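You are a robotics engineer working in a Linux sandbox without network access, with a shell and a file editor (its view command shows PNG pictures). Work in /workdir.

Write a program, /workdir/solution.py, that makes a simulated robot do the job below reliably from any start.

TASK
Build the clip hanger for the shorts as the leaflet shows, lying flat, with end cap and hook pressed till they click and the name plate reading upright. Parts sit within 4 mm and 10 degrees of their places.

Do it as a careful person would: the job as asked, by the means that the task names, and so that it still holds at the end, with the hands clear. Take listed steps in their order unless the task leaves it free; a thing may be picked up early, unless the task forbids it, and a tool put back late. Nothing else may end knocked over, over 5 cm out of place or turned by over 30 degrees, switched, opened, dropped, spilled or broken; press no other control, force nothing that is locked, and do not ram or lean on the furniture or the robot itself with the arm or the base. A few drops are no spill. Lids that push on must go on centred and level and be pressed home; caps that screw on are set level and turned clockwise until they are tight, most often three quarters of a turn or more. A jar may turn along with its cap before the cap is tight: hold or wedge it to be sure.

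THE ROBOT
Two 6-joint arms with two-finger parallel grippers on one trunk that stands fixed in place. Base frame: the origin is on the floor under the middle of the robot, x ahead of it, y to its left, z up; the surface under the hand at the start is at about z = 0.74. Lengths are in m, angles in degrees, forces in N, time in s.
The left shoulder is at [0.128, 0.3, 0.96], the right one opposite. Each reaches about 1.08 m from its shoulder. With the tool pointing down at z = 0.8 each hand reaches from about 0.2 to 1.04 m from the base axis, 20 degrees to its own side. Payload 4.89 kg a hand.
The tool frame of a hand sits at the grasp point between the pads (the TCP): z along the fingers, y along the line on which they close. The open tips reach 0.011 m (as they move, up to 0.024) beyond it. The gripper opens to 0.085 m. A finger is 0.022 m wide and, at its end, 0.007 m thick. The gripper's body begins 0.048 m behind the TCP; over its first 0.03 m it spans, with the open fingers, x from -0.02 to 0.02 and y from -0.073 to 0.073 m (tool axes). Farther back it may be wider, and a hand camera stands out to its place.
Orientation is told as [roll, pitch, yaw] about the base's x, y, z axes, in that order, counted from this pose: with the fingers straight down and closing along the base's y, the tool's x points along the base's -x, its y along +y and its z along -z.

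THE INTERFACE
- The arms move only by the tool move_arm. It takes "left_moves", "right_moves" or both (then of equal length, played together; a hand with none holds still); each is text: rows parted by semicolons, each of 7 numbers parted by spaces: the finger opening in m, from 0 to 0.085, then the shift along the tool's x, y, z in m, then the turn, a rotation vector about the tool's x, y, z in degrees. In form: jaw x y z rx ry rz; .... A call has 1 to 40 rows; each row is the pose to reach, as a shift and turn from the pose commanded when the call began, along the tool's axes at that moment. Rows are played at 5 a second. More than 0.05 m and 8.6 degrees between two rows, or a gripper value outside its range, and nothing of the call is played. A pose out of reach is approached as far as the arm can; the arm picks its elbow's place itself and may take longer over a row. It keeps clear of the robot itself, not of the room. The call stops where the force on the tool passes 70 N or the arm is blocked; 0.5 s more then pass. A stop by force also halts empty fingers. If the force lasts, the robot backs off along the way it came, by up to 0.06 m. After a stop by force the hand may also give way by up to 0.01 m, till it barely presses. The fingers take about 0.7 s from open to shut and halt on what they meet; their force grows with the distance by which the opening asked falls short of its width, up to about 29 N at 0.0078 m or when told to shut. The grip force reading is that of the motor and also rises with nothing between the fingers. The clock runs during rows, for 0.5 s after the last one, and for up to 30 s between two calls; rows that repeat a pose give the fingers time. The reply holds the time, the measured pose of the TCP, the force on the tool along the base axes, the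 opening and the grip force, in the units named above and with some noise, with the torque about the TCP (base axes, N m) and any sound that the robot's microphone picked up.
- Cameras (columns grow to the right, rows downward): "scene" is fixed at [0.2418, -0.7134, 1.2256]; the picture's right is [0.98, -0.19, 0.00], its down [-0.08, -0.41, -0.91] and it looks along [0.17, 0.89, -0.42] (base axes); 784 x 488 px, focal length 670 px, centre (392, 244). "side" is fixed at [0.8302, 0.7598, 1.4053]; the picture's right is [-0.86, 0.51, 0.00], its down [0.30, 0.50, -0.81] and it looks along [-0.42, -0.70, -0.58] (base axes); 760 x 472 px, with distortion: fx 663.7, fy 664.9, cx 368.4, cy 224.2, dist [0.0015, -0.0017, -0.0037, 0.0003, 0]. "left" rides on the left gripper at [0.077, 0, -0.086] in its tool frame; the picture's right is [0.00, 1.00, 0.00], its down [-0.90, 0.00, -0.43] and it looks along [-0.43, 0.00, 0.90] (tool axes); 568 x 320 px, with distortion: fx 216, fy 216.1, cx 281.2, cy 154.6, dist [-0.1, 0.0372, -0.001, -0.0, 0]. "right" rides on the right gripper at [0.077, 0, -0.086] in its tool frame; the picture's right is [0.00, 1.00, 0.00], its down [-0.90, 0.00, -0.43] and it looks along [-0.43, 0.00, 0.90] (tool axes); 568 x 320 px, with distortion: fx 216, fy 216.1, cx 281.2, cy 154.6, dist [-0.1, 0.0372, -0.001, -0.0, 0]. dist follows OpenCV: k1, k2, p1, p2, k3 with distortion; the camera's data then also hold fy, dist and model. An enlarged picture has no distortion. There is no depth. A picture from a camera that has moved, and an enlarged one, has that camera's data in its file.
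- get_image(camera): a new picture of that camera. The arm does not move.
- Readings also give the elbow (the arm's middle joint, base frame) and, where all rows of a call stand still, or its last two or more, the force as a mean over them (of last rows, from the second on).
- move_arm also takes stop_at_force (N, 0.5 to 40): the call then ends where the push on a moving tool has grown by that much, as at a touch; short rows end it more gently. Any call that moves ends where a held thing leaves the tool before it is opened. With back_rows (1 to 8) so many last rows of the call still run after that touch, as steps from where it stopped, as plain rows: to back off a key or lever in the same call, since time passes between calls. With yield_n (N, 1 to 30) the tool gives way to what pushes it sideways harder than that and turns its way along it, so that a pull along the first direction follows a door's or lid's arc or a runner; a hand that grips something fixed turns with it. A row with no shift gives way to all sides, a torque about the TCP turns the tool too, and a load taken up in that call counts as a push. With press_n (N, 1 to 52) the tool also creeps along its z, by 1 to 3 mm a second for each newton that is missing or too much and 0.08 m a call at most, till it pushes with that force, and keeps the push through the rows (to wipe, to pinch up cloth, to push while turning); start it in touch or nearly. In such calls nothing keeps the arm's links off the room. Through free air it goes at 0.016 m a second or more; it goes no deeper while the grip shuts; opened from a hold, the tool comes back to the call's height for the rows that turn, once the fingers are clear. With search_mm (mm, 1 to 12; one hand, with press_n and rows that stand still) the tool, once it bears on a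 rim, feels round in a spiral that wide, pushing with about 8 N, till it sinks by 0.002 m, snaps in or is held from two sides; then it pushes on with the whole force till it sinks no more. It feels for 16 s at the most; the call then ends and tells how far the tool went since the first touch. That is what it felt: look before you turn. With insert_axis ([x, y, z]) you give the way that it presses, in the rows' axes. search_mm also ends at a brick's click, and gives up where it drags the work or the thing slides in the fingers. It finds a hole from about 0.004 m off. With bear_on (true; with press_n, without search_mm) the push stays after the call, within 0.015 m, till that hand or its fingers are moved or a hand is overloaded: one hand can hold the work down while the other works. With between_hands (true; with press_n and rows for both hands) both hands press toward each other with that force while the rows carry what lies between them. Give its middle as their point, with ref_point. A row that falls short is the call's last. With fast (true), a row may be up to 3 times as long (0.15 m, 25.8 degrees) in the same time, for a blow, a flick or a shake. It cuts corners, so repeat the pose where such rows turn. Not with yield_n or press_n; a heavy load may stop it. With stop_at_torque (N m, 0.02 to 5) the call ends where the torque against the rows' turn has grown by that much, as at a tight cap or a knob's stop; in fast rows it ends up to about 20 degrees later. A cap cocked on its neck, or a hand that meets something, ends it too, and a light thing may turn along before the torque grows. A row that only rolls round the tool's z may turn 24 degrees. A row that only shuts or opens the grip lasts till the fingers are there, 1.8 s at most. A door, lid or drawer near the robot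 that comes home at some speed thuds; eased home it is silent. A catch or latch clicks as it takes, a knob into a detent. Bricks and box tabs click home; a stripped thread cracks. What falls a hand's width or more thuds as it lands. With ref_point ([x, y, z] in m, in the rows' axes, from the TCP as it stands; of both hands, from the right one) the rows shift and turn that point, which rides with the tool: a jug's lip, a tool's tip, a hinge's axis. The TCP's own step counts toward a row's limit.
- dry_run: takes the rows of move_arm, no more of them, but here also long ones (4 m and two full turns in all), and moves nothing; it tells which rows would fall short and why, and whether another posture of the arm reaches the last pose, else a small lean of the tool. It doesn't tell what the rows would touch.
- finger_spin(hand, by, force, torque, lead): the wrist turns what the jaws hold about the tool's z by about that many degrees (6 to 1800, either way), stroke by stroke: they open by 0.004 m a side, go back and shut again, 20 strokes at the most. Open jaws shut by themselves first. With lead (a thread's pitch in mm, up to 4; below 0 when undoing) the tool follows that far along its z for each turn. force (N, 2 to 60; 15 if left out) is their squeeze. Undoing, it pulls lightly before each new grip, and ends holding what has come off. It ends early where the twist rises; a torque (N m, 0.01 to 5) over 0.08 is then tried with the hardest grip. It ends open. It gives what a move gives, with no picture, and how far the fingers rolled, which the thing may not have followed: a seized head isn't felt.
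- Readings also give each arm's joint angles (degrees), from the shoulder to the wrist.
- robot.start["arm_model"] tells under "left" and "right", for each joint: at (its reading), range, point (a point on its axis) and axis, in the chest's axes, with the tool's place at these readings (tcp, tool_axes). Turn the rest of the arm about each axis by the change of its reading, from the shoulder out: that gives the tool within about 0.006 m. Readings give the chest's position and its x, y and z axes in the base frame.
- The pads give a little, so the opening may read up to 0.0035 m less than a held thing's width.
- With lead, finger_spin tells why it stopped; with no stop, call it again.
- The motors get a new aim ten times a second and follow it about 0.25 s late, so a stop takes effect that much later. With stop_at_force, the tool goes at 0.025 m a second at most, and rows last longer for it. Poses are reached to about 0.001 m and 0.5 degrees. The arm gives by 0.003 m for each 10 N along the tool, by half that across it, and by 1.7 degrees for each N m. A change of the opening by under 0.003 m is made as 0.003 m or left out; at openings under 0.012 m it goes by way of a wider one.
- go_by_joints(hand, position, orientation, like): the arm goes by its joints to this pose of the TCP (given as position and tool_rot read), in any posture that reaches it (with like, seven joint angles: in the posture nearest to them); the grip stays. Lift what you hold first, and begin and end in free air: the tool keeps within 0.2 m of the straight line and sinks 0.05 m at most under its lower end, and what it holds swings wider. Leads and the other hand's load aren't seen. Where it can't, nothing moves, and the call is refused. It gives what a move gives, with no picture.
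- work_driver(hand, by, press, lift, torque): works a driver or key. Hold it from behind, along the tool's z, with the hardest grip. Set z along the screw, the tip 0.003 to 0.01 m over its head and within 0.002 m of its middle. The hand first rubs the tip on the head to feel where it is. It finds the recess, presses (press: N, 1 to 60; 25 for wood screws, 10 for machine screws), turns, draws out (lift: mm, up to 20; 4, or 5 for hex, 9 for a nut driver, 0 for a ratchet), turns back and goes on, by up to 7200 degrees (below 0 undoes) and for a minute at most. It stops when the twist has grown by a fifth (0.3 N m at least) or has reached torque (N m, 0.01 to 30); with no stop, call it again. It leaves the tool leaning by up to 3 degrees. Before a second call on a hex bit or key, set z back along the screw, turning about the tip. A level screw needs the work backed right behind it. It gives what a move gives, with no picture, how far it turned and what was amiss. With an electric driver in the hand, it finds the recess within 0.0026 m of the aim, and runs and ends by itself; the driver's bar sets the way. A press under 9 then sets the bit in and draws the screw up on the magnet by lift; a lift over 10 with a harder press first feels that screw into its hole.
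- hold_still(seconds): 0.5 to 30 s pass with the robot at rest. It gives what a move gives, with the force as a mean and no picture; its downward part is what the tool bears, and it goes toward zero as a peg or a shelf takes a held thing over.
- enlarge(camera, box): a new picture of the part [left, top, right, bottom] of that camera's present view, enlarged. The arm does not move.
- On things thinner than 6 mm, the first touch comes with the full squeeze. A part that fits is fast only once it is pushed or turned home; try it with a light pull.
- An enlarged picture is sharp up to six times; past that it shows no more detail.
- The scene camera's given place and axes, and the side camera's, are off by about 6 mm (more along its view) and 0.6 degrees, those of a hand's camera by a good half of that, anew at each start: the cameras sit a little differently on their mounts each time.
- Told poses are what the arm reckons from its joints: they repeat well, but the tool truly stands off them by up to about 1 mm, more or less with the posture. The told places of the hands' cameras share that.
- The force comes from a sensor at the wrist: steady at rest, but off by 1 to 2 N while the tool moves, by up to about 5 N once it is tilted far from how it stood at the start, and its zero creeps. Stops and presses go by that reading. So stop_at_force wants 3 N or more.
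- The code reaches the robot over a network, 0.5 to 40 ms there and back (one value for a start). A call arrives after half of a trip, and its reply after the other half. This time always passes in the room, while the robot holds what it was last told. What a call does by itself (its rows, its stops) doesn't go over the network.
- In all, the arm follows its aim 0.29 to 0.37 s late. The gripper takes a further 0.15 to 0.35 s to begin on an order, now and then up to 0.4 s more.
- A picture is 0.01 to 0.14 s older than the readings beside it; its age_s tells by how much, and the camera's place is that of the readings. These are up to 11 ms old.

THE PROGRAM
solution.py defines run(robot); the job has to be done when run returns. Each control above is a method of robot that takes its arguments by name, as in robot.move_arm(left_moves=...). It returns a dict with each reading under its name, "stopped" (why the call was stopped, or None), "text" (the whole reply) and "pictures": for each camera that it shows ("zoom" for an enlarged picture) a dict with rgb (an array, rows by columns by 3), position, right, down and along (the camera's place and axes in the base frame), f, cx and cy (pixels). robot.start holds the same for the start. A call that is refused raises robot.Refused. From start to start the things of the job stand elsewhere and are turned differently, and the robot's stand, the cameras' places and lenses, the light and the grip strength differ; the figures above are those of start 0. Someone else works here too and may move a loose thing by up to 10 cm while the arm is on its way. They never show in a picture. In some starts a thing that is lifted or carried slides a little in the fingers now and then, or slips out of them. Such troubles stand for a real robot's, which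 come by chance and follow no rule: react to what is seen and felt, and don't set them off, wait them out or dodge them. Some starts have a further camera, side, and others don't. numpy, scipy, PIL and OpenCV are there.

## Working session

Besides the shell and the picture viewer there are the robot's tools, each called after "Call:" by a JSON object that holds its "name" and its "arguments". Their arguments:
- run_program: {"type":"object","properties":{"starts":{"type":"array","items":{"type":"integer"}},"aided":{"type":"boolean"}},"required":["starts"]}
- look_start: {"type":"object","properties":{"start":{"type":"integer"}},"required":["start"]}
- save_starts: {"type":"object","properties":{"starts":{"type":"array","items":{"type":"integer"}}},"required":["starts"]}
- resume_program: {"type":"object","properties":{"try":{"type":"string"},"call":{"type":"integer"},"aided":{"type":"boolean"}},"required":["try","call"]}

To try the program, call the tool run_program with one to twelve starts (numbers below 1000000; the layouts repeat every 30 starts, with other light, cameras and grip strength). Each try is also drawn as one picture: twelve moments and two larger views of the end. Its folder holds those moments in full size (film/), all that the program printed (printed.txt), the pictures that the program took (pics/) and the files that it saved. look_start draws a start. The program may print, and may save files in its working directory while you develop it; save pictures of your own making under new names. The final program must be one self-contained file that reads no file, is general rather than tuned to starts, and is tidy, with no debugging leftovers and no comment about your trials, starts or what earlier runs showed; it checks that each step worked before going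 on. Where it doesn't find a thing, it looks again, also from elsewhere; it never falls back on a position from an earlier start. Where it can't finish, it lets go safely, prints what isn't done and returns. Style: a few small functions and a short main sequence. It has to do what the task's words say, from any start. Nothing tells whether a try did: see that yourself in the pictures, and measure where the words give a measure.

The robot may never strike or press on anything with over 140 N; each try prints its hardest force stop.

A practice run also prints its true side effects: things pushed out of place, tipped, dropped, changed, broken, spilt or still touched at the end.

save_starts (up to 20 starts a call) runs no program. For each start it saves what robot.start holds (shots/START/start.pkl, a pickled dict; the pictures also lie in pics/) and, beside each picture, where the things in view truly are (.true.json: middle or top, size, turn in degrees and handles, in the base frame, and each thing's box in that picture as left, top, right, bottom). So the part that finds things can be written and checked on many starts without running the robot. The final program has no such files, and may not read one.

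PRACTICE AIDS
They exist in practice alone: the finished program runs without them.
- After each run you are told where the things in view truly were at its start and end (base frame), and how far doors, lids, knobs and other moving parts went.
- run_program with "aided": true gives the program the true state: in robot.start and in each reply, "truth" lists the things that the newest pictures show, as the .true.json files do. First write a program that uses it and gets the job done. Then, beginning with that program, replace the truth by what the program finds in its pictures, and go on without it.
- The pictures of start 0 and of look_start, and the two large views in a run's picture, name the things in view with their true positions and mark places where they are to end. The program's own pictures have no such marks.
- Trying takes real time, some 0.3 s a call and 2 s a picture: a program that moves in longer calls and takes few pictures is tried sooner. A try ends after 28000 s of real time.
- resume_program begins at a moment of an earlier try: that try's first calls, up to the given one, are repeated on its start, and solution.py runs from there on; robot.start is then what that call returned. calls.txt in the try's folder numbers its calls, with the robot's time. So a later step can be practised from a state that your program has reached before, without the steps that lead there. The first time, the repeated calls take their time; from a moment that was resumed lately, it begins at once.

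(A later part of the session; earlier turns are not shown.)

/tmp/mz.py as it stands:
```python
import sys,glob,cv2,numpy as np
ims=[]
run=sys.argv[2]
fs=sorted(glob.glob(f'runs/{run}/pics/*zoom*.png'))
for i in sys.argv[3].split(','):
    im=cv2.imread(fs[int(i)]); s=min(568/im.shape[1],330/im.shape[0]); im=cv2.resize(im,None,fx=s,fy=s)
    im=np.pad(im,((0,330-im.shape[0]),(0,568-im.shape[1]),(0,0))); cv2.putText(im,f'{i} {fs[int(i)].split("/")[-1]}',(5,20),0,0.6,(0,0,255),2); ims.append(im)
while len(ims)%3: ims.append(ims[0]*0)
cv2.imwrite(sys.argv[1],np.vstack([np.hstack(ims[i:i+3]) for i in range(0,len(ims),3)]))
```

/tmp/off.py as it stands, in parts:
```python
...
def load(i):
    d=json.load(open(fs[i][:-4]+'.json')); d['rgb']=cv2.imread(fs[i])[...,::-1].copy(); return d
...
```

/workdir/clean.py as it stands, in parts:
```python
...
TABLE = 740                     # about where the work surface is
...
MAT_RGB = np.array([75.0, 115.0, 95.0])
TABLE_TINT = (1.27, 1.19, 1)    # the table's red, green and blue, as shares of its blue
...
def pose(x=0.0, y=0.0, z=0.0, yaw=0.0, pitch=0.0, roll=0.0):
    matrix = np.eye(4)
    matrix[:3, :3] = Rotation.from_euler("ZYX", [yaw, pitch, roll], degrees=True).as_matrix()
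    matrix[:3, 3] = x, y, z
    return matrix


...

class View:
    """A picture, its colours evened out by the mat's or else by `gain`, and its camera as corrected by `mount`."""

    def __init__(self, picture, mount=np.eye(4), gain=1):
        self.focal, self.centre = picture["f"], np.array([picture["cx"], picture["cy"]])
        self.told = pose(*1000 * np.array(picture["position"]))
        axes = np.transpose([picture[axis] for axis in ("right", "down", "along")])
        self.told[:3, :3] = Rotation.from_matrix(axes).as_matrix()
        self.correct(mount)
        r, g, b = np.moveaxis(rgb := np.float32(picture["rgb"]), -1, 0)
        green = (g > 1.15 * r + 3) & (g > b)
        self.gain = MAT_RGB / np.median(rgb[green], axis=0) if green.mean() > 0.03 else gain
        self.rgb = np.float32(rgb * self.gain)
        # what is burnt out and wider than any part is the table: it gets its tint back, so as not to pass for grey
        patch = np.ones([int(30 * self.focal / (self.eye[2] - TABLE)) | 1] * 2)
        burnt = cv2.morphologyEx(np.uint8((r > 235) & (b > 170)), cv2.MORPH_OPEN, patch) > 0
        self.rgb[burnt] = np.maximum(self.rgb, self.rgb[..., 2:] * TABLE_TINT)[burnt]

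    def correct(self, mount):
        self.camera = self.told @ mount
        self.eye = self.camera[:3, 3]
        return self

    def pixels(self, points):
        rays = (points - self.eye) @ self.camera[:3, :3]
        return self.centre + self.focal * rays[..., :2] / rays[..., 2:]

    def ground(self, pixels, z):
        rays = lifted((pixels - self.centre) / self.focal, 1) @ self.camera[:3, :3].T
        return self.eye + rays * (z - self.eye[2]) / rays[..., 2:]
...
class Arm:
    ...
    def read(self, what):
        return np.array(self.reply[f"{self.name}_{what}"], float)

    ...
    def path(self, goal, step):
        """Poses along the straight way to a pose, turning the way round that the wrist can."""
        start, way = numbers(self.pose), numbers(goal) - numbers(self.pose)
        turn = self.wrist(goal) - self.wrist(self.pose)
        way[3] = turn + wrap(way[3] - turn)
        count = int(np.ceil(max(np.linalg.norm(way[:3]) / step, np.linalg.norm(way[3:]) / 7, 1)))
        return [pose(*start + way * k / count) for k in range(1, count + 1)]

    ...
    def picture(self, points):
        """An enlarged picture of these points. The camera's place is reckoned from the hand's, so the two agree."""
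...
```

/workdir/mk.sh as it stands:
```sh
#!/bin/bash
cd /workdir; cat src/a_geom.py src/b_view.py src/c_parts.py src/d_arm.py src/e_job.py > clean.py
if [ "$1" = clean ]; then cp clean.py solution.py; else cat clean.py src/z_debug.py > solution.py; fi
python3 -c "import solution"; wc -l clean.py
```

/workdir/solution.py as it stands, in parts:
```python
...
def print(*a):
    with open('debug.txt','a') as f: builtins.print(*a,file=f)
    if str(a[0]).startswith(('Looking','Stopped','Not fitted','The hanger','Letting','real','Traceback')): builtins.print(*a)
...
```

```bash
cd /workdir; for r in runs/058*; do echo == $r; grep -e "right .* -35\. .* w 3[45]" $r/debug.txt | cut -c1-135 | tail -2; grep snap $r/debug.txt | tail -1 | cut -c1-150; done; grep -h AUDIT runs/058*/debug.txt | cut -c1-220; for r in 461 474; do grep -B12 "off its place" runs/058_start$r/debug.txt | cut -c1-220; done
```

```text
== runs/058_start393
      t391 right [483.4  27.7 755.1  -0.1 -35.   -0. ] err [ 0.5   0.11 -0.11 -0.03 -0.2  -0.12] F [-0.8 -0.8  0.3] T [ 0.12 -0.05  0.0
      t412 left [557.5  27.7 748.8  -0.1   4.   -0. ] err [ 6.55  0.58  1.83  0.26 -1.2   0.28] F [18.   0.7 -2.8] T [ 0.04 -0.34 -0.03] w 4.8 snap 
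== runs/058_start452
      t458 right [483.1  28.5 754.5   0.2 -35.   -0. ] err [-0.61 -0.06 -0.37  0.18  0.1   0.03] F [0.4 0.5 0.1] T [-0.11  0.04  0.02] 
      t459 right [483.   28.5 749.3   0.2 -35.   -0. ] err [ 0.84 -0.44  1.9   0.13  0.07  0.02] F [0.7 0.1 1. ] T [-0.07  0.04  0.03] 
      t479 left [555.4  28.7 748.2   0.2   4.   -0. ] err [ 6.78  0.59  2.25  0.12 -1.1  -0.11] F [19.8  0.5 -3.4] T [-0.08 -0.27  0.02] w 4.8 snap 
== runs/058_start456
      t406 right [484.1 -72.1 751.   -0.4 -35.    0. ] err [ 0.43 -0.05  0.13 -0.1  -0.    0.  ] F [-0.3  1.2  0.1] T [-0.18 -0.2  -0.0
      t408 right [488.7 -72.2 751.8  -0.4 -35.    0.1] err [-0.09 -0.31 -0.12 -0.07 -0.    0.  ] F [-1.1  1.  -2.3] T [-0.12 -0.31 -0.0
      t425 left [558.4 -72.4 749.8  -0.3   4.    0. ] err [ 6.7   0.34  1.64  0.13 -1.2  -0.11] F [18.8  0.1 -2.4] T [ 0.09 -0.35  0.  ] w 4.8 snap 
== runs/058_start459
      t455 right [434.9 -22.8 755.5  -0.  -35.   -0. ] err [ 0.33 -0.13  0.14  0.01 -0.2   0.11] F [1.2 0.  0.6] T [-0.03  0.19  0.02] 
      t476 left [509.2 -22.8 749.3  -0.    4.   -0. ] err [ 6.16  0.64  2.41  0.21 -1.2  -0.01] F [18.6  0.  -3.2] T [ 0.03 -0.29  0.02] w 4.9 snap 
== runs/058_start461
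      t546 right [434.2 -22.4 755.7   0.1 -35.   -0. ] err [-0.4   0.06  0.63  0.21  0.1   0.15] F [ 0.9  1.9 -0.6] T [-0.22  0.02 -0.1
      t548 right [434.  -22.3 750.8   0.2 -35.   -0. ] err [-0.16 -0.15  0.61  0.15  0.07  0.1 ] F [1.6 1.2 0.6] T [-0.17  0.11 -0.11] 
      t567 left [508.6 -22.2 749.1   0.1   4.   -0. ] err [ 6.41  0.57  2.73  0.05 -1.1  -0.2 ] F [18.7  0.9 -2.2] T [-0.03 -0.33 -0.07] w 4.9 snap 
== runs/058_start462
      t469 right [535.4 -20.8 756.4  -0.2 -35.   -0. ] err [-0.37 -0.52 -0.37  0.3  -0.1   0.01] F [2.6 2.1 1. ] T [-0.21  0.37 -0.12] 
      t470 right [535.4 -21.  751.2  -0.1 -35.   -0.1] err [ 0.   -0.07  0.29  0.21 -0.07  0.01] F [2.1 2.2 0.6] T [-0.23  0.28 -0.13] 
      t489 left [608.  -21.  749.7  -0.2   4.   -0. ] err [ 7.37  0.41  2.19  0.07 -1.1  -0.1 ] F [19.8  0.3 -3. ] T [ 0.03 -0.53  0.03] w 4.8 snap 
== runs/058_start463
      t415 right [484.  -21.2 754.8   0.3 -35.   -0. ] err [ 0.93  0.46  0.06 -0.1  -0.1   0.03] F [-0.4  0.3  0.4] T [-0.04 -0.01  0.0
      t416 right [484.2 -21.  750.    0.3 -35.    0. ] err [ 1.27  0.62  0.86 -0.07 -0.17  0.02] F [-0.4  0.2  3.4] T [-0.09  0.03 -0.0
      t436 left [556.3 -20.8 748.4   0.3   4.   -0. ] err [ 5.84  0.28  1.89  0.18 -1.   -0.11] F [18.5  0.6 -2.5] T [-0.03 -0.22  0.  ] w 4.8 snap 
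== runs/058_start466
      t421 right [433.5 -72.3 755.5   0.1 -35.    0. ] err [-0.08 -0.36 -0.46  0.18 -0.1   0.03] F [-0.2  0.6 -0.7] T [-0.01 -0.12 -0.0
      t422 right [433.6 -72.4 750.4   0.1 -35.   -0. ] err [ 0.74 -0.37  1.1   0.05 -0.17 -0.04] F [0.1 0.  0.2] T [ 0.06 -0.08 -0.03] 
      t442 left [507.7 -72.2 748.6   0.1   4.    0. ] err [ 6.33  0.52  1.02  0.22 -1.   -0.22] F [18.6  0.  -2.1] T [ 0.02 -0.26  0.01] w 4.8 snap 
== runs/058_start469
      t546 right [483.  -21.8 750.6   0.1 -35.    0. ] err [ 0.39  0.1   1.01  0.11 -0.1   0.04] F [-1.4 -0.5  3.2] T [ 0.04 -0.16 -0.0
      t548 right [487.4 -21.7 751.6   0.1 -35.    0. ] err [-1.49 -0.09  0.69  0.07  0.03  0.13] F [-1.5 -0.1  0.2] T [ 0.06 -0.23 -0.0
      t571 left [553.5 -23.2 749.4   0.    4.   -0. ] err [ 6.99  0.52  2.46  0.18 -1.3  -0.21] F [19.6  2.4 -3.8] T [-0.15 -0.59  0.  ] w 4.7 snap 
== runs/058_start472
      t399 right [484.8  79.  750.6  -0.2 -35.   -0. ] err [-0.09 -0.45  0.19  0.15 -0.1   0.1 ] F [-0.4  2.1  1.2] T [-0.21 -0.03 -0.1
      t402 right [489.2  78.9 751.3  -0.1 -35.    0. ] err [-0.16  0.19 -0.17 -0.31 -0.07 -0.21] F [0.1 1.6 0.1] T [-0.16 -0.02 -0.12] 
      t418 left [558.6  78.9 748.8  -0.3   4.   -0. ] err [ 6.72  0.44  2.15  0.26 -0.9  -0.32] F [16.2 -0.1 -3.6] T [ 0.11 -0.5  -0.07] w 4.8 snap 
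== runs/058_start474
      t485 right [634.3 -23.  755.    0.4 -35.    0. ] err [-0.35  0.24 -0.26 -0.18  0.2  -0.13] F [-1.4  0.9 -1. ] T [-0.09 -0.25 -0.0
      t506 left [704.5 -22.5 748.7   0.4   4.    0. ] err [ 6.73  1.49  1.44  0.18 -1.    0.19] F [20.3  0.6 -2.1] T [-0.04 -0.16  0.05] w 4.8 snap 
== runs/058_start475
      t468 right [533.6 -23.5 756.4  -0.3 -35.   -0. ] err [-0.42  0.08  0.46 -0.14  0.1  -0.1 ] F [-3.4 -0.7  1.6] T [ 0.07 -0.25  0.1
      t469 right [533.5 -23.5 751.4  -0.4 -35.    0. ] err [-0.42 -0.05  0.38 -0.1   0.17 -0.07] F [-3.8 -1.   2.4] T [ 0.09 -0.26  0.1
      t488 left [608.  -23.9 750.6  -0.3   4.   -0. ] err [ 6.22  0.86  1.42 -0.08 -0.8   0.01] F [18.6  0.  -3. ] T [ 0.08 -0.26  0.  ] w 4.8 snap 
   AUDIT t355 right [619.7 -39.4 785.4 -90.   35.8   0. ] err [ 0.3 -0.   0.6 -0.  -0.   0. ] F [-0.5  4.5  2.2] T [-0.68 -0.04 -0.03] {'jaw': 85, 'rest': 2} find_hole/look | 't: 354.6\nleft_position: [0.4202, 0.5003, 1.
      t102 right [316.6   9.6 748.6  90.    0.   -0. ] err [0.13 0.17 0.35 0.37 0.1  0.1 ] F [-0.1  0.8 -0.3] T [-0.1  -0.03  0.  ] w 15.0  
      t109 right [399.4 -20.4 755.9  90.1   0.   -0. ] err [ 0.1   0.19  0.   -0.06 -0.1  -0.1 ] F [-0.1 -0.7 -0.4] T [ 0.09 -0.02  0.02] w 15.0  
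      t110 right [399.4 -20.4 748.4  90.1   0.   -0. ] err [ 0.06  0.19  0.4  -0.06 -0.   -0.1 ] F [-0.2  0.4  0.1] T [-0.06 -0.06  0.  ] w 15.0  
  find sleeve (right) pic 22 sc 0.93 ag 1.00 [399.1 -20.2 753.6  89.9   0.   -0. ] 1.00 | true [400. -20. 754.] yaw -180.0 tilt 90 z [746. 762.] | seat err [ 0.3  0.3 -0.1]
set_in right clip t=117/66
  find frame (right) pic 23 sc 0.84 ag 1.00 [439.6 -20.1 753.6   0.1  -0.   -0. ] 0.96 | true [440. -20. 754.] yaw -90.0 tilt 90 z [746. 762.] | seat err 
  find right clip (right) pic 24 sc 0.97 ag 0.82 [ 550.  -208.8  753.6 -136.2   -0.    -0. ] 0.96 | true [ 550. -209.  754.] yaw 134.0 tilt 0 z [746. 762.] | seat err 
      t130 right [ 562.3 -197.   748.6 -136.2   -0.    -0. ] err [-0.3   0.26  0.45  0.16  0.    0.2 ] F [ 0.4 -0.3  0.5] T [0.04 0.03 0.02] w 31.5  
      t132 right [ 562.3 -197.   748.6 -136.2   -0.    -0. ] err [-0.22  0.19  0.35  0.16  0.    0.2 ] F [ 0.2 -0.1  0.1] T [0.02 0.01 0.02] w 22.0  
      t141 right [ 372.5 -143.2  755.9    0.1   -0.    -0. ] err [ 0.31  0.45 -0.5  -0.07  0.1  -0.2 ] F [-0.2 -0.1 -0.4] T [ 0.02 -0.05  0.02] w 22.0  
      t143 right [ 372.5 -143.2  748.4    0.1   -0.    -0. ] err [ 0.4   0.66  0.6  -0.07 -0.1   0.3 ] F [0.3 0.2 0. ] T [-0.02  0.01  0.01] w 22.0  
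  find right clip (right) pic 25 sc 0.96 ag 0.72 [ 391.3 -142.3  753.6    0.1   -0.     0. ] 0.95 | true [ 391. -143.  754.] yaw -90.0 tilt 0 z [746. 762.] | seat err [ 1.5  0.9 -0. ]
Looking again: the right clip is off its place
  find right clip (right) pic 24 sc 1.00 ag 0.76 [ 676.7 -359.4  748.8  -68.     0.     0. ] 0.70 | true [ 676. -360.  754.] yaw -158.0 tilt 0 z [746. 762.] | seat err 
lay_aside right clip t=121/66
  find right clip (right) pic 25 sc 0.97 ag 0.77 [ 676.6 -359.3  754.8  -67.6    0.    -0. ] 0.91 | true [ 676. -360.  754.] yaw -158.0 tilt 0 z [746. 762.] | seat err 
      t130 right [ 670.3 -344.   749.8  -67.6    0.    -0. ] err [-0.2  -0.39 -0.07 -0.04 -0.2   0.1 ] F [-0.2 -0.3 -0.2] T [ 0.04 -0.05  0.01] w 31.9  
      t131 right [ 670.3 -344.   749.8  -67.6    0.    -0. ] err [-0.28 -0.42 -0.17 -0.04  0.3  -0.1 ] F [-0.2 -0.2 -0.1] T [ 0.04 -0.05  0.01] w 22.1  
      t139 right [ 496.7 -303.4  749.1  -90.     0.     0. ] err [0.17 0.07 0.5  0.1  0.   0.2 ] F [-0.3 -0.3 -0.2] T [ 0.08 -0.06  0.02] w 22.1  stopped in row 15 (right hand): the force on the tool changed by as mu
  find right clip (right) pic 26 sc 0.97 ag 0.74 [ 497.1 -320.3  754.8  -90.1   -0.    -0. ] 0.98 | true [ 497. -321.  754.] yaw 180.0 tilt 0 z [746. 762.] | seat err 
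      t152 right [ 497.1 -303.3  749.8  -90.1   -0.    -0. ] err [-0.42 -0.17 -0.27  0.06  0.2   0.1 ] F [-0.5 -0.4  0.1] T [ 0.05 -0.08  0.  ] w 31.9  
      t153 right [ 497.1 -303.3  749.8  -90.1   -0.    -0. ] err [ 0.15  0.11 -0.37  0.06 -0.2  -0.2 ] F [-0.2 -0.9  0.1] T [ 0.13 -0.05 -0.02] w 22.1  
      t161 right [ 573.2 -143.4  756.4    0.1   -0.    -0. ] err [-0.26 -0.02  0.6  -0.2   0.1  -0.2 ] F [-0.4 -0.3 -0.3] T [ 0.03 -0.09  0.  ] w 22.1  
      t163 right [ 573.2 -143.4  748.9    0.1   -0.    -0. ] err [ 0.18  0.18  0.5   0.3   0.   -0.2 ] F [-0.2 -0.5  0.4] T [ 0.05 -0.06  0.  ] w 22.1  stopped in row 4 (right hand): the force on the tool changed by as m
  find right clip (right) pic 27 sc 0.97 ag 0.75 [ 591.2 -142.7  754.8    1.3   -0.     0. ] 0.97 | true [ 591. -143.  754.] yaw -89.0 tilt 0 z [746. 762.] | seat err [1.2 0.7 1.2]
Looking again: the right clip is off its place
```

View /workdir/runs/058_start461/film.png

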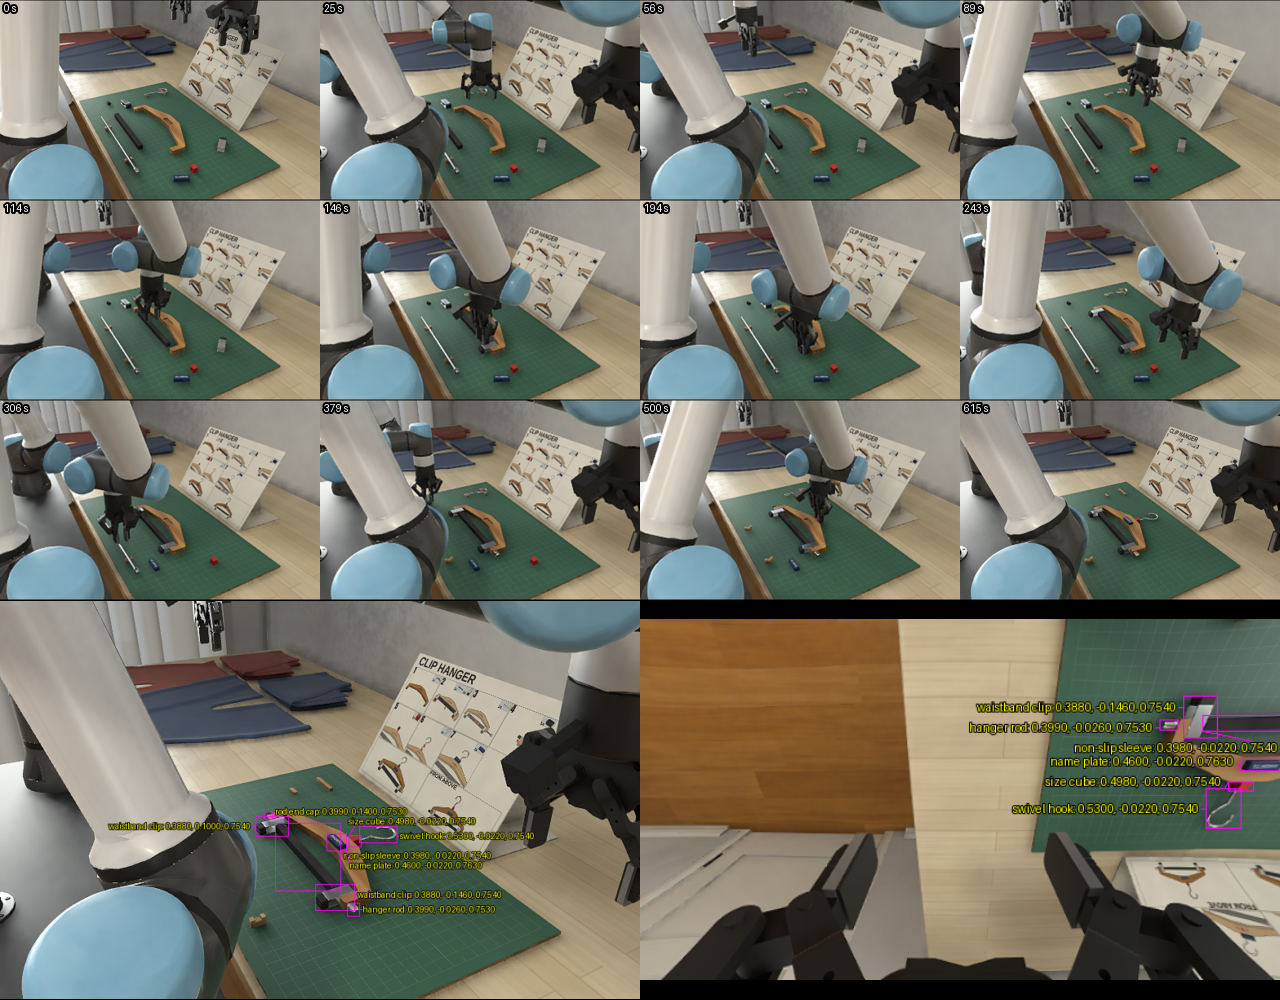

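```bash
cd /workdir; cp clean.py /tmp/clean_old.py; python - <<'E'
p='src/b_view.py'; s=open(p).read()
old=s[s.index('class View:'):s.index('    def correct')]
new='''class View:
    """A picture with its colours evened out, and its camera as corrected by `mount`."""

    def __init__(self, picture, mount=np.eye(4), gain=1):
        self.focal, self.centre = picture["f"], np.array([picture["cx"], picture["cy"]])
        self.told = pose(*1000 * np.array(picture["position"]))
        axes = np.transpose([picture[axis] for axis in ("right", "down", "along")])
        self.told[:3, :3] = Rotation.from_matrix(axes).as_matrix()
        self.correct(mount)
        self.even_out(np.float32(picture["rgb"]), gain)

    def even_out(self, rgb, gain):
        """Scales the colours by the mat's, or by `gain` if it is out of sight, and tints the table where it glares."""
        r, g, b = np.moveaxis(rgb, -1, 0)
        green = (g > 1.15 * r + 3) & (g > b)
        self.gain = MAT_RGB / np.median(rgb[green], axis=0) if green.mean() > 0.03 else gain
        self.rgb = np.float32(rgb * self.gain)
        patch = np.ones([int(30 * self.focal / (self.eye[2] - TABLE)) | 1] * 2)      # wider than a shiny clip
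        glare = cv2.morphologyEx(np.uint8((r > 235) & (b > 170)), cv2.MORPH_OPEN, patch) > 0
        self.rgb[glare] = np.maximum(self.rgb, self.rgb[..., 2:] * TABLE_TINT)[glare]

'''
s=s.replace(old,new); open(p,'w').write(s)
E
./mk.sh clean; cmp solution.py clean.py && echo same; awk 'length>120' solution.py | wc -l; python -m pyflakes solution.py 2>&1 | head; grep -n -i "open(\|truth\|debug\|trial\|start [0-9]" solution.py; python - <<'E'
import sys,pickle,numpy as np
sys.path[:0]=['/workdir','/tmp']
import solution, clean_old
L=pickle.load(open('runs/057_start416/log.pkl','rb'))
print(max(abs(solution.View(p,m,np.ones(3)*.7).rgb-clean_old.View(p,m,np.ones(3)*.7).rgb).max() for p,m in L['pics']), solution.View(*L['pics'][30]).rgb.dtype)
E
mkdir -p old/v59; cp src/*.py old/v59; cp solution.py old/final_v59.py
```

```text
1032 clean.py
same
0
python3.13: No module named pyflakes
0.0 float32
```

Call:
{"name": "run_program", "arguments": {"starts": [1070,1078,1051,1053,1054,1057,1060,1064,1065,1068,1073,1076]}}

```text
start 1070: the program ran to its end; ended at 524 s after 297 calls; force stops 0; side effects: none; picture: runs/059_start1070/film.png
truly, at the start (base frame, m): waistband clip middle [0.668, 0.329, 0.748], turned 58.0 degrees; waistband clip middle [0.757, -0.333, 0.754], turned -21.0 degrees; non-slip sleeve middle [0.467, -0.04, 0.754], turned -173.0 degrees; hanger rod middle [0.412, -0.09, 0.759], turned -180.0 degrees; size cube middle [0.56, -0.31, 0.754], turned -90.0 degrees; name plate middle [0.522, -0.426, 0.749], turned -123.0 degrees; rod end cap middle [0.472, 0.18, 0.753], turned 90.0 degrees; swivel hook middle [0.684, 0.17, 0.756], turned -90.0 degrees; wooden hanger frame middle [0.59, -0.07, 0.754], turned -90.0 degrees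; green project board middle [0.582, -0.07, 0.75], turned -90.0 degrees; clip hanger leaflet middle [0.917, -0.081, 0.873], turned -95.0 degrees
truly, at the end (base frame, m): waistband clip middle [0.537, 0.05, 0.754], turned -90.0 degrees; waistband clip middle [0.537, -0.195, 0.754], turned -90.0 degrees; non-slip sleeve middle [0.547, -0.073, 0.754], turned -1.0 degrees; hanger rod middle [0.548, -0.076, 0.753], turned -180.0 degrees; size cube middle [0.646, -0.074, 0.754], turned -90.0 degrees; name plate middle [0.609, -0.073, 0.763], turned -90.0 degrees; rod end cap middle [0.548, 0.09, 0.753], turned 0.0 degrees; swivel hook middle [0.679, -0.074, 0.754], turned -90.0 degrees
The hanger is built.

start 1078: the program ran to its end; ended at 623 s after 479 calls; force stops 0; side effects: none; picture: runs/059_start1078/film.png
truly, at the start (base frame, m): waistband clip middle [0.516, 0.205, 0.754], turned -130.0 degrees; waistband clip middle [0.256, -0.423, 0.754], turned 138.0 degrees; non-slip sleeve middle [0.317, -0.09, 0.754], turned 177.0 degrees; hanger rod middle [0.262, -0.14, 0.759], turned -180.0 degrees; size cube middle [0.41, -0.36, 0.754], turned -90.0 degrees; name plate middle [0.318, -0.244, 0.752], turned -13.0 degrees; rod end cap middle [0.322, 0.13, 0.753], turned 90.0 degrees; swivel hook middle [0.534, 0.12, 0.756], turned -90.0 degrees; clip hanger leaflet middle [0.759, -0.079, 0.873], turned -90.0 degrees; wooden hanger frame middle [0.44, -0.12, 0.754], turned -90.0 degrees; green project board middle [0.432, -0.12, 0.75], turned -90.0 degrees
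truly, at the end (base frame, m): waistband clip middle [0.388, 0.0, 0.754], turned -90.0 degrees; waistband clip middle [0.387, -0.244, 0.754], turned -90.0 degrees; non-slip sleeve middle [0.397, -0.122, 0.754], turned -5.0 degrees; hanger rod middle [0.398, -0.125, 0.753], turned 180.0 degrees; size cube middle [0.497, -0.122, 0.754], turned -90.0 degrees; name plate middle [0.46, -0.122, 0.763], turned -90.0 degrees; rod end cap middle [0.399, 0.041, 0.753], turned 0.0 degrees; swivel hook middle [0.529, -0.123, 0.754], turned -90.0 degrees; blue denim shorts middle [0.467, 0.77, 0.745], its own corners (two of the hem, then the upper outer ends) [[0.705, 1.086, 0.753], [0.704, 0.454, 0.748], [0.226, 0.572, 0.747], [0.226, 0.965, 0.757]], the middle of its top edge [0.225, 0.77, 0.744], 100% lying open
Looking again: the left hand lost its load
Looking again: the left hand lost its load
The hanger is built.

start 1051: the program ran to its end; ended at 779 s after 458 calls; force stops 0; side effects: none; picture: runs/059_start1051/film.png
truly, at the start (base frame, m): waistband clip middle [0.433, 0.311, 0.754], turned -167.0 degrees; waistband clip middle [0.389, -0.377, 0.752], turned -42.0 degrees; non-slip sleeve middle [0.367, 0.01, 0.754], turned 176.0 degrees; hanger rod middle [0.312, -0.039, 0.759], turned -180.0 degrees; size cube middle [0.46, -0.26, 0.754], turned -90.0 degrees; name plate middle [0.539, -0.333, 0.752], turned 133.0 degrees; rod end cap middle [0.372, 0.23, 0.753], turned 90.0 degrees; swivel hook middle [0.584, 0.22, 0.756], turned -90.0 degrees; wooden hanger frame middle [0.49, -0.02, 0.754], turned -90.0 degrees; green project board middle [0.482, -0.02, 0.75], turned -90.0 degrees; clip hanger leaflet middle [0.815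, 0.003, 0.873], turned -89.0 degrees
truly, at the end (base frame, m): waistband clip middle [0.439, 0.104, 0.754], turned -90.0 degrees; waistband clip middle [0.44, -0.142, 0.754], turned -89.0 degrees; non-slip sleeve middle [0.449, -0.018, 0.754], turned -53.0 degrees; hanger rod middle [0.449, -0.022, 0.753], turned -180.0 degrees; size cube middle [0.53, -0.256, 0.754], turned -90.0 degrees; name plate middle [0.539, -0.333, 0.752], turned 133.0 degrees; rod end cap middle [0.428, 0.132, 0.753], turned 158.0 degrees; swivel hook middle [0.585, 0.22, 0.756], turned -90.0 degrees
Looking again: the left hand lost its load
Looking again: the left hand missed its grip
Looking again: the left hand missed its grip
Looking again: the left hand missed its grip
Looking again: the left hand missed its grip
Looking again: the left hand missed its grip
Looking again: the left hand missed its grip
Looking again: the left hand missed its grip
Looking again: the left hand missed its grip
Not fitted: end cap, cube, hook, name plate

start 1053: the program ran to its end; ended at 560 s after 325 calls; force stops 0; side effects: none; picture: runs/059_start1053/film.png
truly, at the start (base frame, m): waistband clip middle [0.65, 0.167, 0.754], turned -15.0 degrees; waistband clip middle [0.513, -0.199, 0.754], turned -33.0 degrees; non-slip sleeve middle [0.367, 0.06, 0.754], turned -176.0 degrees; hanger rod middle [0.312, 0.01, 0.759], turned -180.0 degrees; size cube middle [0.46, -0.21, 0.754], turned -90.0 degrees; name plate middle [0.507, -0.305, 0.752], turned 16.0 degrees; rod end cap middle [0.372, 0.28, 0.753], turned 90.0 degrees; swivel hook middle [0.584, 0.27, 0.756], turned -90.0 degrees; wooden hanger frame middle [0.49, 0.03, 0.754], turned -90.0 degrees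; green project board middle [0.482, 0.03, 0.75], turned -90.0 degrees; clip hanger leaflet middle [0.825, 0.029, 0.873], turned -94.0 degrees
truly, at the end (base frame, m): waistband clip middle [0.438, 0.151, 0.754], turned -90.0 degrees; waistband clip middle [0.439, -0.094, 0.754], turned -90.0 degrees; non-slip sleeve middle [0.449, 0.028, 0.754], turned -8.0 degrees; hanger rod middle [0.449, 0.026, 0.753], turned -180.0 degrees; size cube middle [0.548, 0.029, 0.754], turned -90.0 degrees; name plate middle [0.511, 0.029, 0.763], turned -90.0 degrees; rod end cap middle [0.449, 0.192, 0.753], turned 0.0 degrees; swivel hook middle [0.581, 0.029, 0.754], turned -90.0 degrees
Looking again: the right clip is not where it was
Looking again: the right clip is off its place
The hanger is built.

start 1054: the program ran to its end; ended at 482 s after 282 calls; force stops 0; side effects: none; picture: runs/059_start1054/film.png
truly, at the start (base frame, m): waistband clip middle [0.643, 0.261, 0.754], turned 151.0 degrees; waistband clip middle [0.733, -0.199, 0.754], turned -50.0 degrees; non-slip sleeve middle [0.467, -0.04, 0.754], turned 171.0 degrees; hanger rod middle [0.412, -0.09, 0.759], turned -180.0 degrees; size cube middle [0.56, -0.31, 0.754], turned -90.0 degrees; name plate middle [0.693, -0.342, 0.752], turned -120.0 degrees; rod end cap middle [0.472, 0.18, 0.753], turned 90.0 degrees; swivel hook middle [0.684, 0.17, 0.756], turned -90.0 degrees; wooden hanger frame middle [0.59, -0.07, 0.754], turned -90.0 degrees; green project board middle [0.582, -0.07, 0.75], turned -90.0 degrees; clip hanger leaflet middle [0.918, -0.065, 0.873], turned -94.0 degrees
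truly, at the end (base frame, m): waistband clip middle [0.538, 0.051, 0.754], turned -90.0 degrees; waistband clip middle [0.538, -0.194, 0.754], turned -90.0 degrees; non-slip sleeve middle [0.548, -0.072, 0.754], turned -7.0 degrees; hanger rod middle [0.549, -0.074, 0.753], turned -180.0 degrees; size cube middle [0.648, -0.071, 0.754], turned -90.0 degrees; name plate middle [0.61, -0.071, 0.763], turned -90.0 degrees; rod end cap middle [0.548, 0.092, 0.753], turned 0.0 degrees; swivel hook middle [0.68, -0.071, 0.754], turned -90.0 degrees
The hanger is built.

start 1057: the program ran to its end; ended at 527 s after 385 calls; force stops 0; side effects: none; picture: runs/059_start1057/film.png
truly, at the start (base frame, m): waistband clip middle [0.54, 0.152, 0.754], turned 136.0 degrees; waistband clip middle [0.269, -0.271, 0.754], turned -5.0 degrees; non-slip sleeve middle [0.317, 0.06, 0.754], turned -177.0 degrees; hanger rod middle [0.262, 0.01, 0.759], turned -180.0 degrees; size cube middle [0.41, -0.21, 0.754], turned -90.0 degrees; name plate middle [0.352, -0.168, 0.752], turned 95.0 degrees; rod end cap middle [0.322, 0.28, 0.753], turned 90.0 degrees; swivel hook middle [0.534, 0.27, 0.756], turned -90.0 degrees; clip hanger leaflet middle [0.767, 0.038, 0.873], turned -90.0 degrees; wooden hanger frame middle [0.44, 0.03, 0.754], turned -90.0 degrees; green project board middle [0.432, 0.03, 0.75], turned -90.0 degrees
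truly, at the end (base frame, m): waistband clip middle [0.388, 0.15, 0.754], turned -90.0 degrees; waistband clip middle [0.387, -0.094, 0.754], turned -90.0 degrees; non-slip sleeve middle [0.397, 0.028, 0.754], turned -8.0 degrees; hanger rod middle [0.398, 0.025, 0.753], turned -180.0 degrees; size cube middle [0.497, 0.027, 0.754], turned -90.0 degrees; name plate middle [0.46, 0.028, 0.763], turned -90.0 degrees; rod end cap middle [0.398, 0.191, 0.753], turned 0.0 degrees; swivel hook middle [0.529, 0.027, 0.754], turned -90.0 degrees
Looking again: the right hand lost its load
The hanger is built.

start 1060: the program ran to its end; ended at 631 s after 377 calls; force stops 0; side effects: none; picture: runs/059_start1060/film.png
truly, at the start (base frame, m): waistband clip middle [0.374, 0.336, 0.752], turned -35.0 degrees; waistband clip middle [0.469, -0.204, 0.754], turned -94.0 degrees; non-slip sleeve middle [0.367, 0.01, 0.754], turned 177.0 degrees; hanger rod middle [0.312, -0.04, 0.759], turned -180.0 degrees; size cube middle [0.46, -0.26, 0.754], turned -90.0 degrees; name plate middle [0.552, -0.232, 0.752], turned -123.0 degrees; rod end cap middle [0.372, 0.23, 0.753], turned 90.0 degrees; swivel hook middle [0.584, 0.22, 0.756], turned -90.0 degrees; wooden hanger frame middle [0.49, -0.02, 0.754], turned -90.0 degrees; green project board middle [0.482, -0.02, 0.75], turned -90.0 degrees; clip hanger leaflet middle [0.823, -0.036, 0.873], turned -89.0 degrees
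truly, at the end (base frame, m): waistband clip middle [0.438, 0.096, 0.754], turned -90.0 degrees; waistband clip middle [0.439, -0.149, 0.754], turned -90.0 degrees; non-slip sleeve middle [0.449, -0.026, 0.754], turned -7.0 degrees; hanger rod middle [0.449, -0.03, 0.753], turned -180.0 degrees; size cube middle [0.548, -0.027, 0.754], turned -90.0 degrees; name plate middle [0.51, -0.027, 0.763], turned -90.0 degrees; rod end cap middle [0.449, 0.136, 0.753], turned 104.0 degrees; swivel hook middle [0.581, -0.027, 0.754], turned -90.0 degrees
Looking again: the right clip is not where it was
Looking again: the left hand lost its load
Looking again: the left clip is off its place
The hanger is built.

start 1064: the program ran to its end; ended at 630 s after 362 calls; force stops 0; side effects: none; picture: runs/059_start1064/film.png
truly, at the start (base frame, m): waistband clip middle [0.365, 0.301, 0.754], turned 176.0 degrees; waistband clip middle [0.488, -0.326, 0.754], turned 74.0 degrees; non-slip sleeve middle [0.417, 0.01, 0.754], turned 179.0 degrees; hanger rod middle [0.362, -0.04, 0.759], turned -180.0 degrees; size cube middle [0.51, -0.26, 0.754], turned -90.0 degrees; name plate middle [0.68, -0.282, 0.752], turned 99.0 degrees; rod end cap middle [0.422, 0.23, 0.753], turned 90.0 degrees; swivel hook middle [0.634, 0.22, 0.756], turned -90.0 degrees; wooden hanger frame middle [0.54, -0.02, 0.754], turned -90.0 degrees; green project board middle [0.532, -0.02, 0.75], turned -90.0 degrees; clip hanger leaflet middle [0.863, 0.01, 0.873], turned -92.0 degrees
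truly, at the end (base frame, m): waistband clip middle [0.488, 0.1, 0.754], turned -90.0 degrees; waistband clip middle [0.487, -0.145, 0.754], turned -90.0 degrees; non-slip sleeve middle [0.498, -0.023, 0.754], turned -11.0 degrees; hanger rod middle [0.498, -0.025, 0.753], turned 180.0 degrees; size cube middle [0.597, -0.023, 0.754], turned -90.0 degrees; name plate middle [0.559, -0.022, 0.763], turned -91.0 degrees; rod end cap middle [0.499, 0.141, 0.753], turned 0.0 degrees; swivel hook middle [0.63, -0.023, 0.754], turned -90.0 degrees
Looking again: the right clip is not where it was
Looking again: the right clip is off its place
Looking again: the right hand lost its load
The hanger is built.

start 1065: the program ran to its end; ended at 505 s after 285 calls; force stops 0; side effects: none; picture: runs/059_start1065/film.png
truly, at the start (base frame, m): waistband clip middle [0.777, 0.271, 0.754], turned 175.0 degrees; waistband clip middle [0.666, -0.352, 0.754], turned -76.0 degrees; non-slip sleeve middle [0.567, -0.04, 0.754], turned 180.0 degrees; hanger rod middle [0.512, -0.09, 0.759], turned -180.0 degrees; size cube middle [0.66, -0.31, 0.754], turned -90.0 degrees; name plate middle [0.593, -0.352, 0.752], turned 132.0 degrees; rod end cap middle [0.572, 0.18, 0.753], turned 90.0 degrees; swivel hook middle [0.784, 0.17, 0.756], turned -90.0 degrees; wooden hanger frame middle [0.69, -0.07, 0.754], turned -90.0 degrees; green project board middle [0.682, -0.07, 0.75], turned -90.0 degrees
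truly, at the end (base frame, m): waistband clip middle [0.64, 0.05, 0.754], turned -90.0 degrees; waistband clip middle [0.639, -0.194, 0.754], turned -90.0 degrees; non-slip sleeve middle [0.649, -0.072, 0.754], turned -2.0 degrees; hanger rod middle [0.65, -0.075, 0.753], turned 180.0 degrees; size cube middle [0.749, -0.072, 0.754], turned -90.0 degrees; name plate middle [0.712, -0.072, 0.763], turned -91.0 degrees; rod end cap middle [0.651, 0.091, 0.753], turned 0.0 degrees; swivel hook middle [0.781, -0.073, 0.754], turned -90.0 degrees
The hanger is built.

start 1068: the program ran to its end; ended at 610 s after 363 calls; force stops 0; side effects: none; picture: runs/059_start1068/film.png
truly, at the start (base frame, m): waistband clip middle [0.634, 0.322, 0.754], turned -82.0 degrees; waistband clip middle [0.528, -0.298, 0.754], turned 139.0 degrees; non-slip sleeve middle [0.367, 0.06, 0.754], turned -179.0 degrees; hanger rod middle [0.312, 0.011, 0.759], turned -180.0 degrees; size cube middle [0.46, -0.21, 0.754], turned -90.0 degrees; name plate middle [0.432, -0.296, 0.752], turned -174.0 degrees; rod end cap middle [0.372, 0.28, 0.753], turned 90.0 degrees; swivel hook middle [0.584, 0.27, 0.756], turned -90.0 degrees; wooden hanger frame middle [0.49, 0.03, 0.754], turned -90.0 degrees; clip hanger leaflet middle [0.818, -0.011, 0.873], turned -85.0 degrees; green project board middle [0.482, 0.03, 0.75], turned -90.0 degrees
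truly, at the end (base frame, m): waistband clip middle [0.435, 0.147, 0.754], turned -90.0 degrees; waistband clip middle [0.437, -0.098, 0.754], turned -90.0 degrees; non-slip sleeve middle [0.446, 0.025, 0.754], turned -7.0 degrees; hanger rod middle [0.446, 0.022, 0.753], turned -179.0 degrees; size cube middle [0.545, 0.025, 0.754], turned -90.0 degrees; name plate middle [0.508, 0.024, 0.763], turned -90.0 degrees; rod end cap middle [0.445, 0.188, 0.753], turned 1.0 degrees; swivel hook middle [0.578, 0.025, 0.754], turned -90.0 degrees
Looking again: the part did not click
The hanger is built.

start 1073: the program ran to its end; ended at 470 s after 272 calls; force stops 0; side effects: none; picture: runs/059_start1073/film.png
truly, at the start (base frame, m): waistband clip middle [0.333, 0.257, 0.754], turned 4.0 degrees; waistband clip middle [0.644, -0.237, 0.754], turned -68.0 degrees; non-slip sleeve middle [0.367, -0.04, 0.754], turned 176.0 degrees; hanger rod middle [0.312, -0.089, 0.759], turned -180.0 degrees; size cube middle [0.46, -0.31, 0.754], turned -90.0 degrees; name plate middle [0.337, -0.398, 0.752], turned 20.0 degrees; rod end cap middle [0.372, 0.18, 0.753], turned 90.0 degrees; swivel hook middle [0.584, 0.17, 0.756], turned -90.0 degrees; clip hanger leaflet middle [0.819, -0.076, 0.873], turned -93.0 degrees; wooden hanger frame middle [0.49, -0.07, 0.754], turned -90.0 degrees; green project board middle [0.482, -0.07, 0.75], turned -90.0 degrees
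truly, at the end (base frame, m): waistband clip middle [0.439, 0.05, 0.754], turned -90.0 degrees; waistband clip middle [0.438, -0.195, 0.754], turned -90.0 degrees; non-slip sleeve middle [0.449, -0.073, 0.754], turned -8.0 degrees; hanger rod middle [0.449, -0.075, 0.753], turned 180.0 degrees; size cube middle [0.548, -0.072, 0.754], turned -90.0 degrees; name plate middle [0.511, -0.073, 0.763], turned -90.0 degrees; rod end cap middle [0.45, 0.091, 0.753], turned 0.0 degrees; swivel hook middle [0.581, -0.073, 0.754], turned -90.0 degrees; blue denim shorts middle [0.516, 0.82, 0.745], its own corners (two of the hem, then the upper outer ends) [[0.754, 1.137, 0.753], [0.754, 0.504, 0.748], [0.275, 0.622, 0.747], [0.276, 1.015, 0.757]], the middle of its top edge [0.275, 0.821, 0.744], 100% lying open
The hanger is built.

start 1076: the program ran to its end; ended at 521 s after 369 calls; force stops 0; side effects: none; picture: runs/059_start1076/film.png
truly, at the start (base frame, m): waistband clip middle [0.6, 0.282, 0.754], turned 99.0 degrees; waistband clip middle [0.377, -0.333, 0.754], turned 141.0 degrees; non-slip sleeve middle [0.317, 0.01, 0.754], turned 179.0 degrees; hanger rod middle [0.262, -0.039, 0.759], turned -180.0 degrees; size cube middle [0.41, -0.26, 0.754], turned -90.0 degrees; name plate middle [0.275, -0.272, 0.752], turned -74.0 degrees; rod end cap middle [0.322, 0.23, 0.753], turned 90.0 degrees; swivel hook middle [0.534, 0.22, 0.756], turned -90.0 degrees; clip hanger leaflet middle [0.773, -0.022, 0.873], turned -87.0 degrees; wooden hanger frame middle [0.44, -0.02, 0.754], turned -90.0 degrees; green project board middle [0.432, -0.02, 0.75], turned -90.0 degrees
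truly, at the end (base frame, m): waistband clip middle [0.387, 0.101, 0.754], turned -90.0 degrees; waistband clip middle [0.386, -0.143, 0.754], turned -90.0 degrees; non-slip sleeve middle [0.397, -0.021, 0.754], turned -8.0 degrees; hanger rod middle [0.397, -0.023, 0.753], turned -180.0 degrees; size cube middle [0.496, -0.02, 0.754], turned -90.0 degrees; name plate middle [0.459, -0.021, 0.763], turned -90.0 degrees; rod end cap middle [0.398, 0.143, 0.753], turned 179.0 degrees; swivel hook middle [0.529, -0.021, 0.754], turned -90.0 degrees
The hanger is built.
```

```bash
cd /workdir; ls runs/059_start1051/pics | grep zoom | grep png | wc -l; python /tmp/mz.py /tmp/a.png 059_start1051 36,37,38,39,40,46,47,48,49,56,57,58; cat runs/059_start1051/calls.txt | sed -n 1,5p | cut -c1-200
```

```text
122
1 0.1 s dry_run
2 2.3 s move_arm
3 4.6 s move_arm
4 4.6 s enlarge
5 4.7 s dry_run
```

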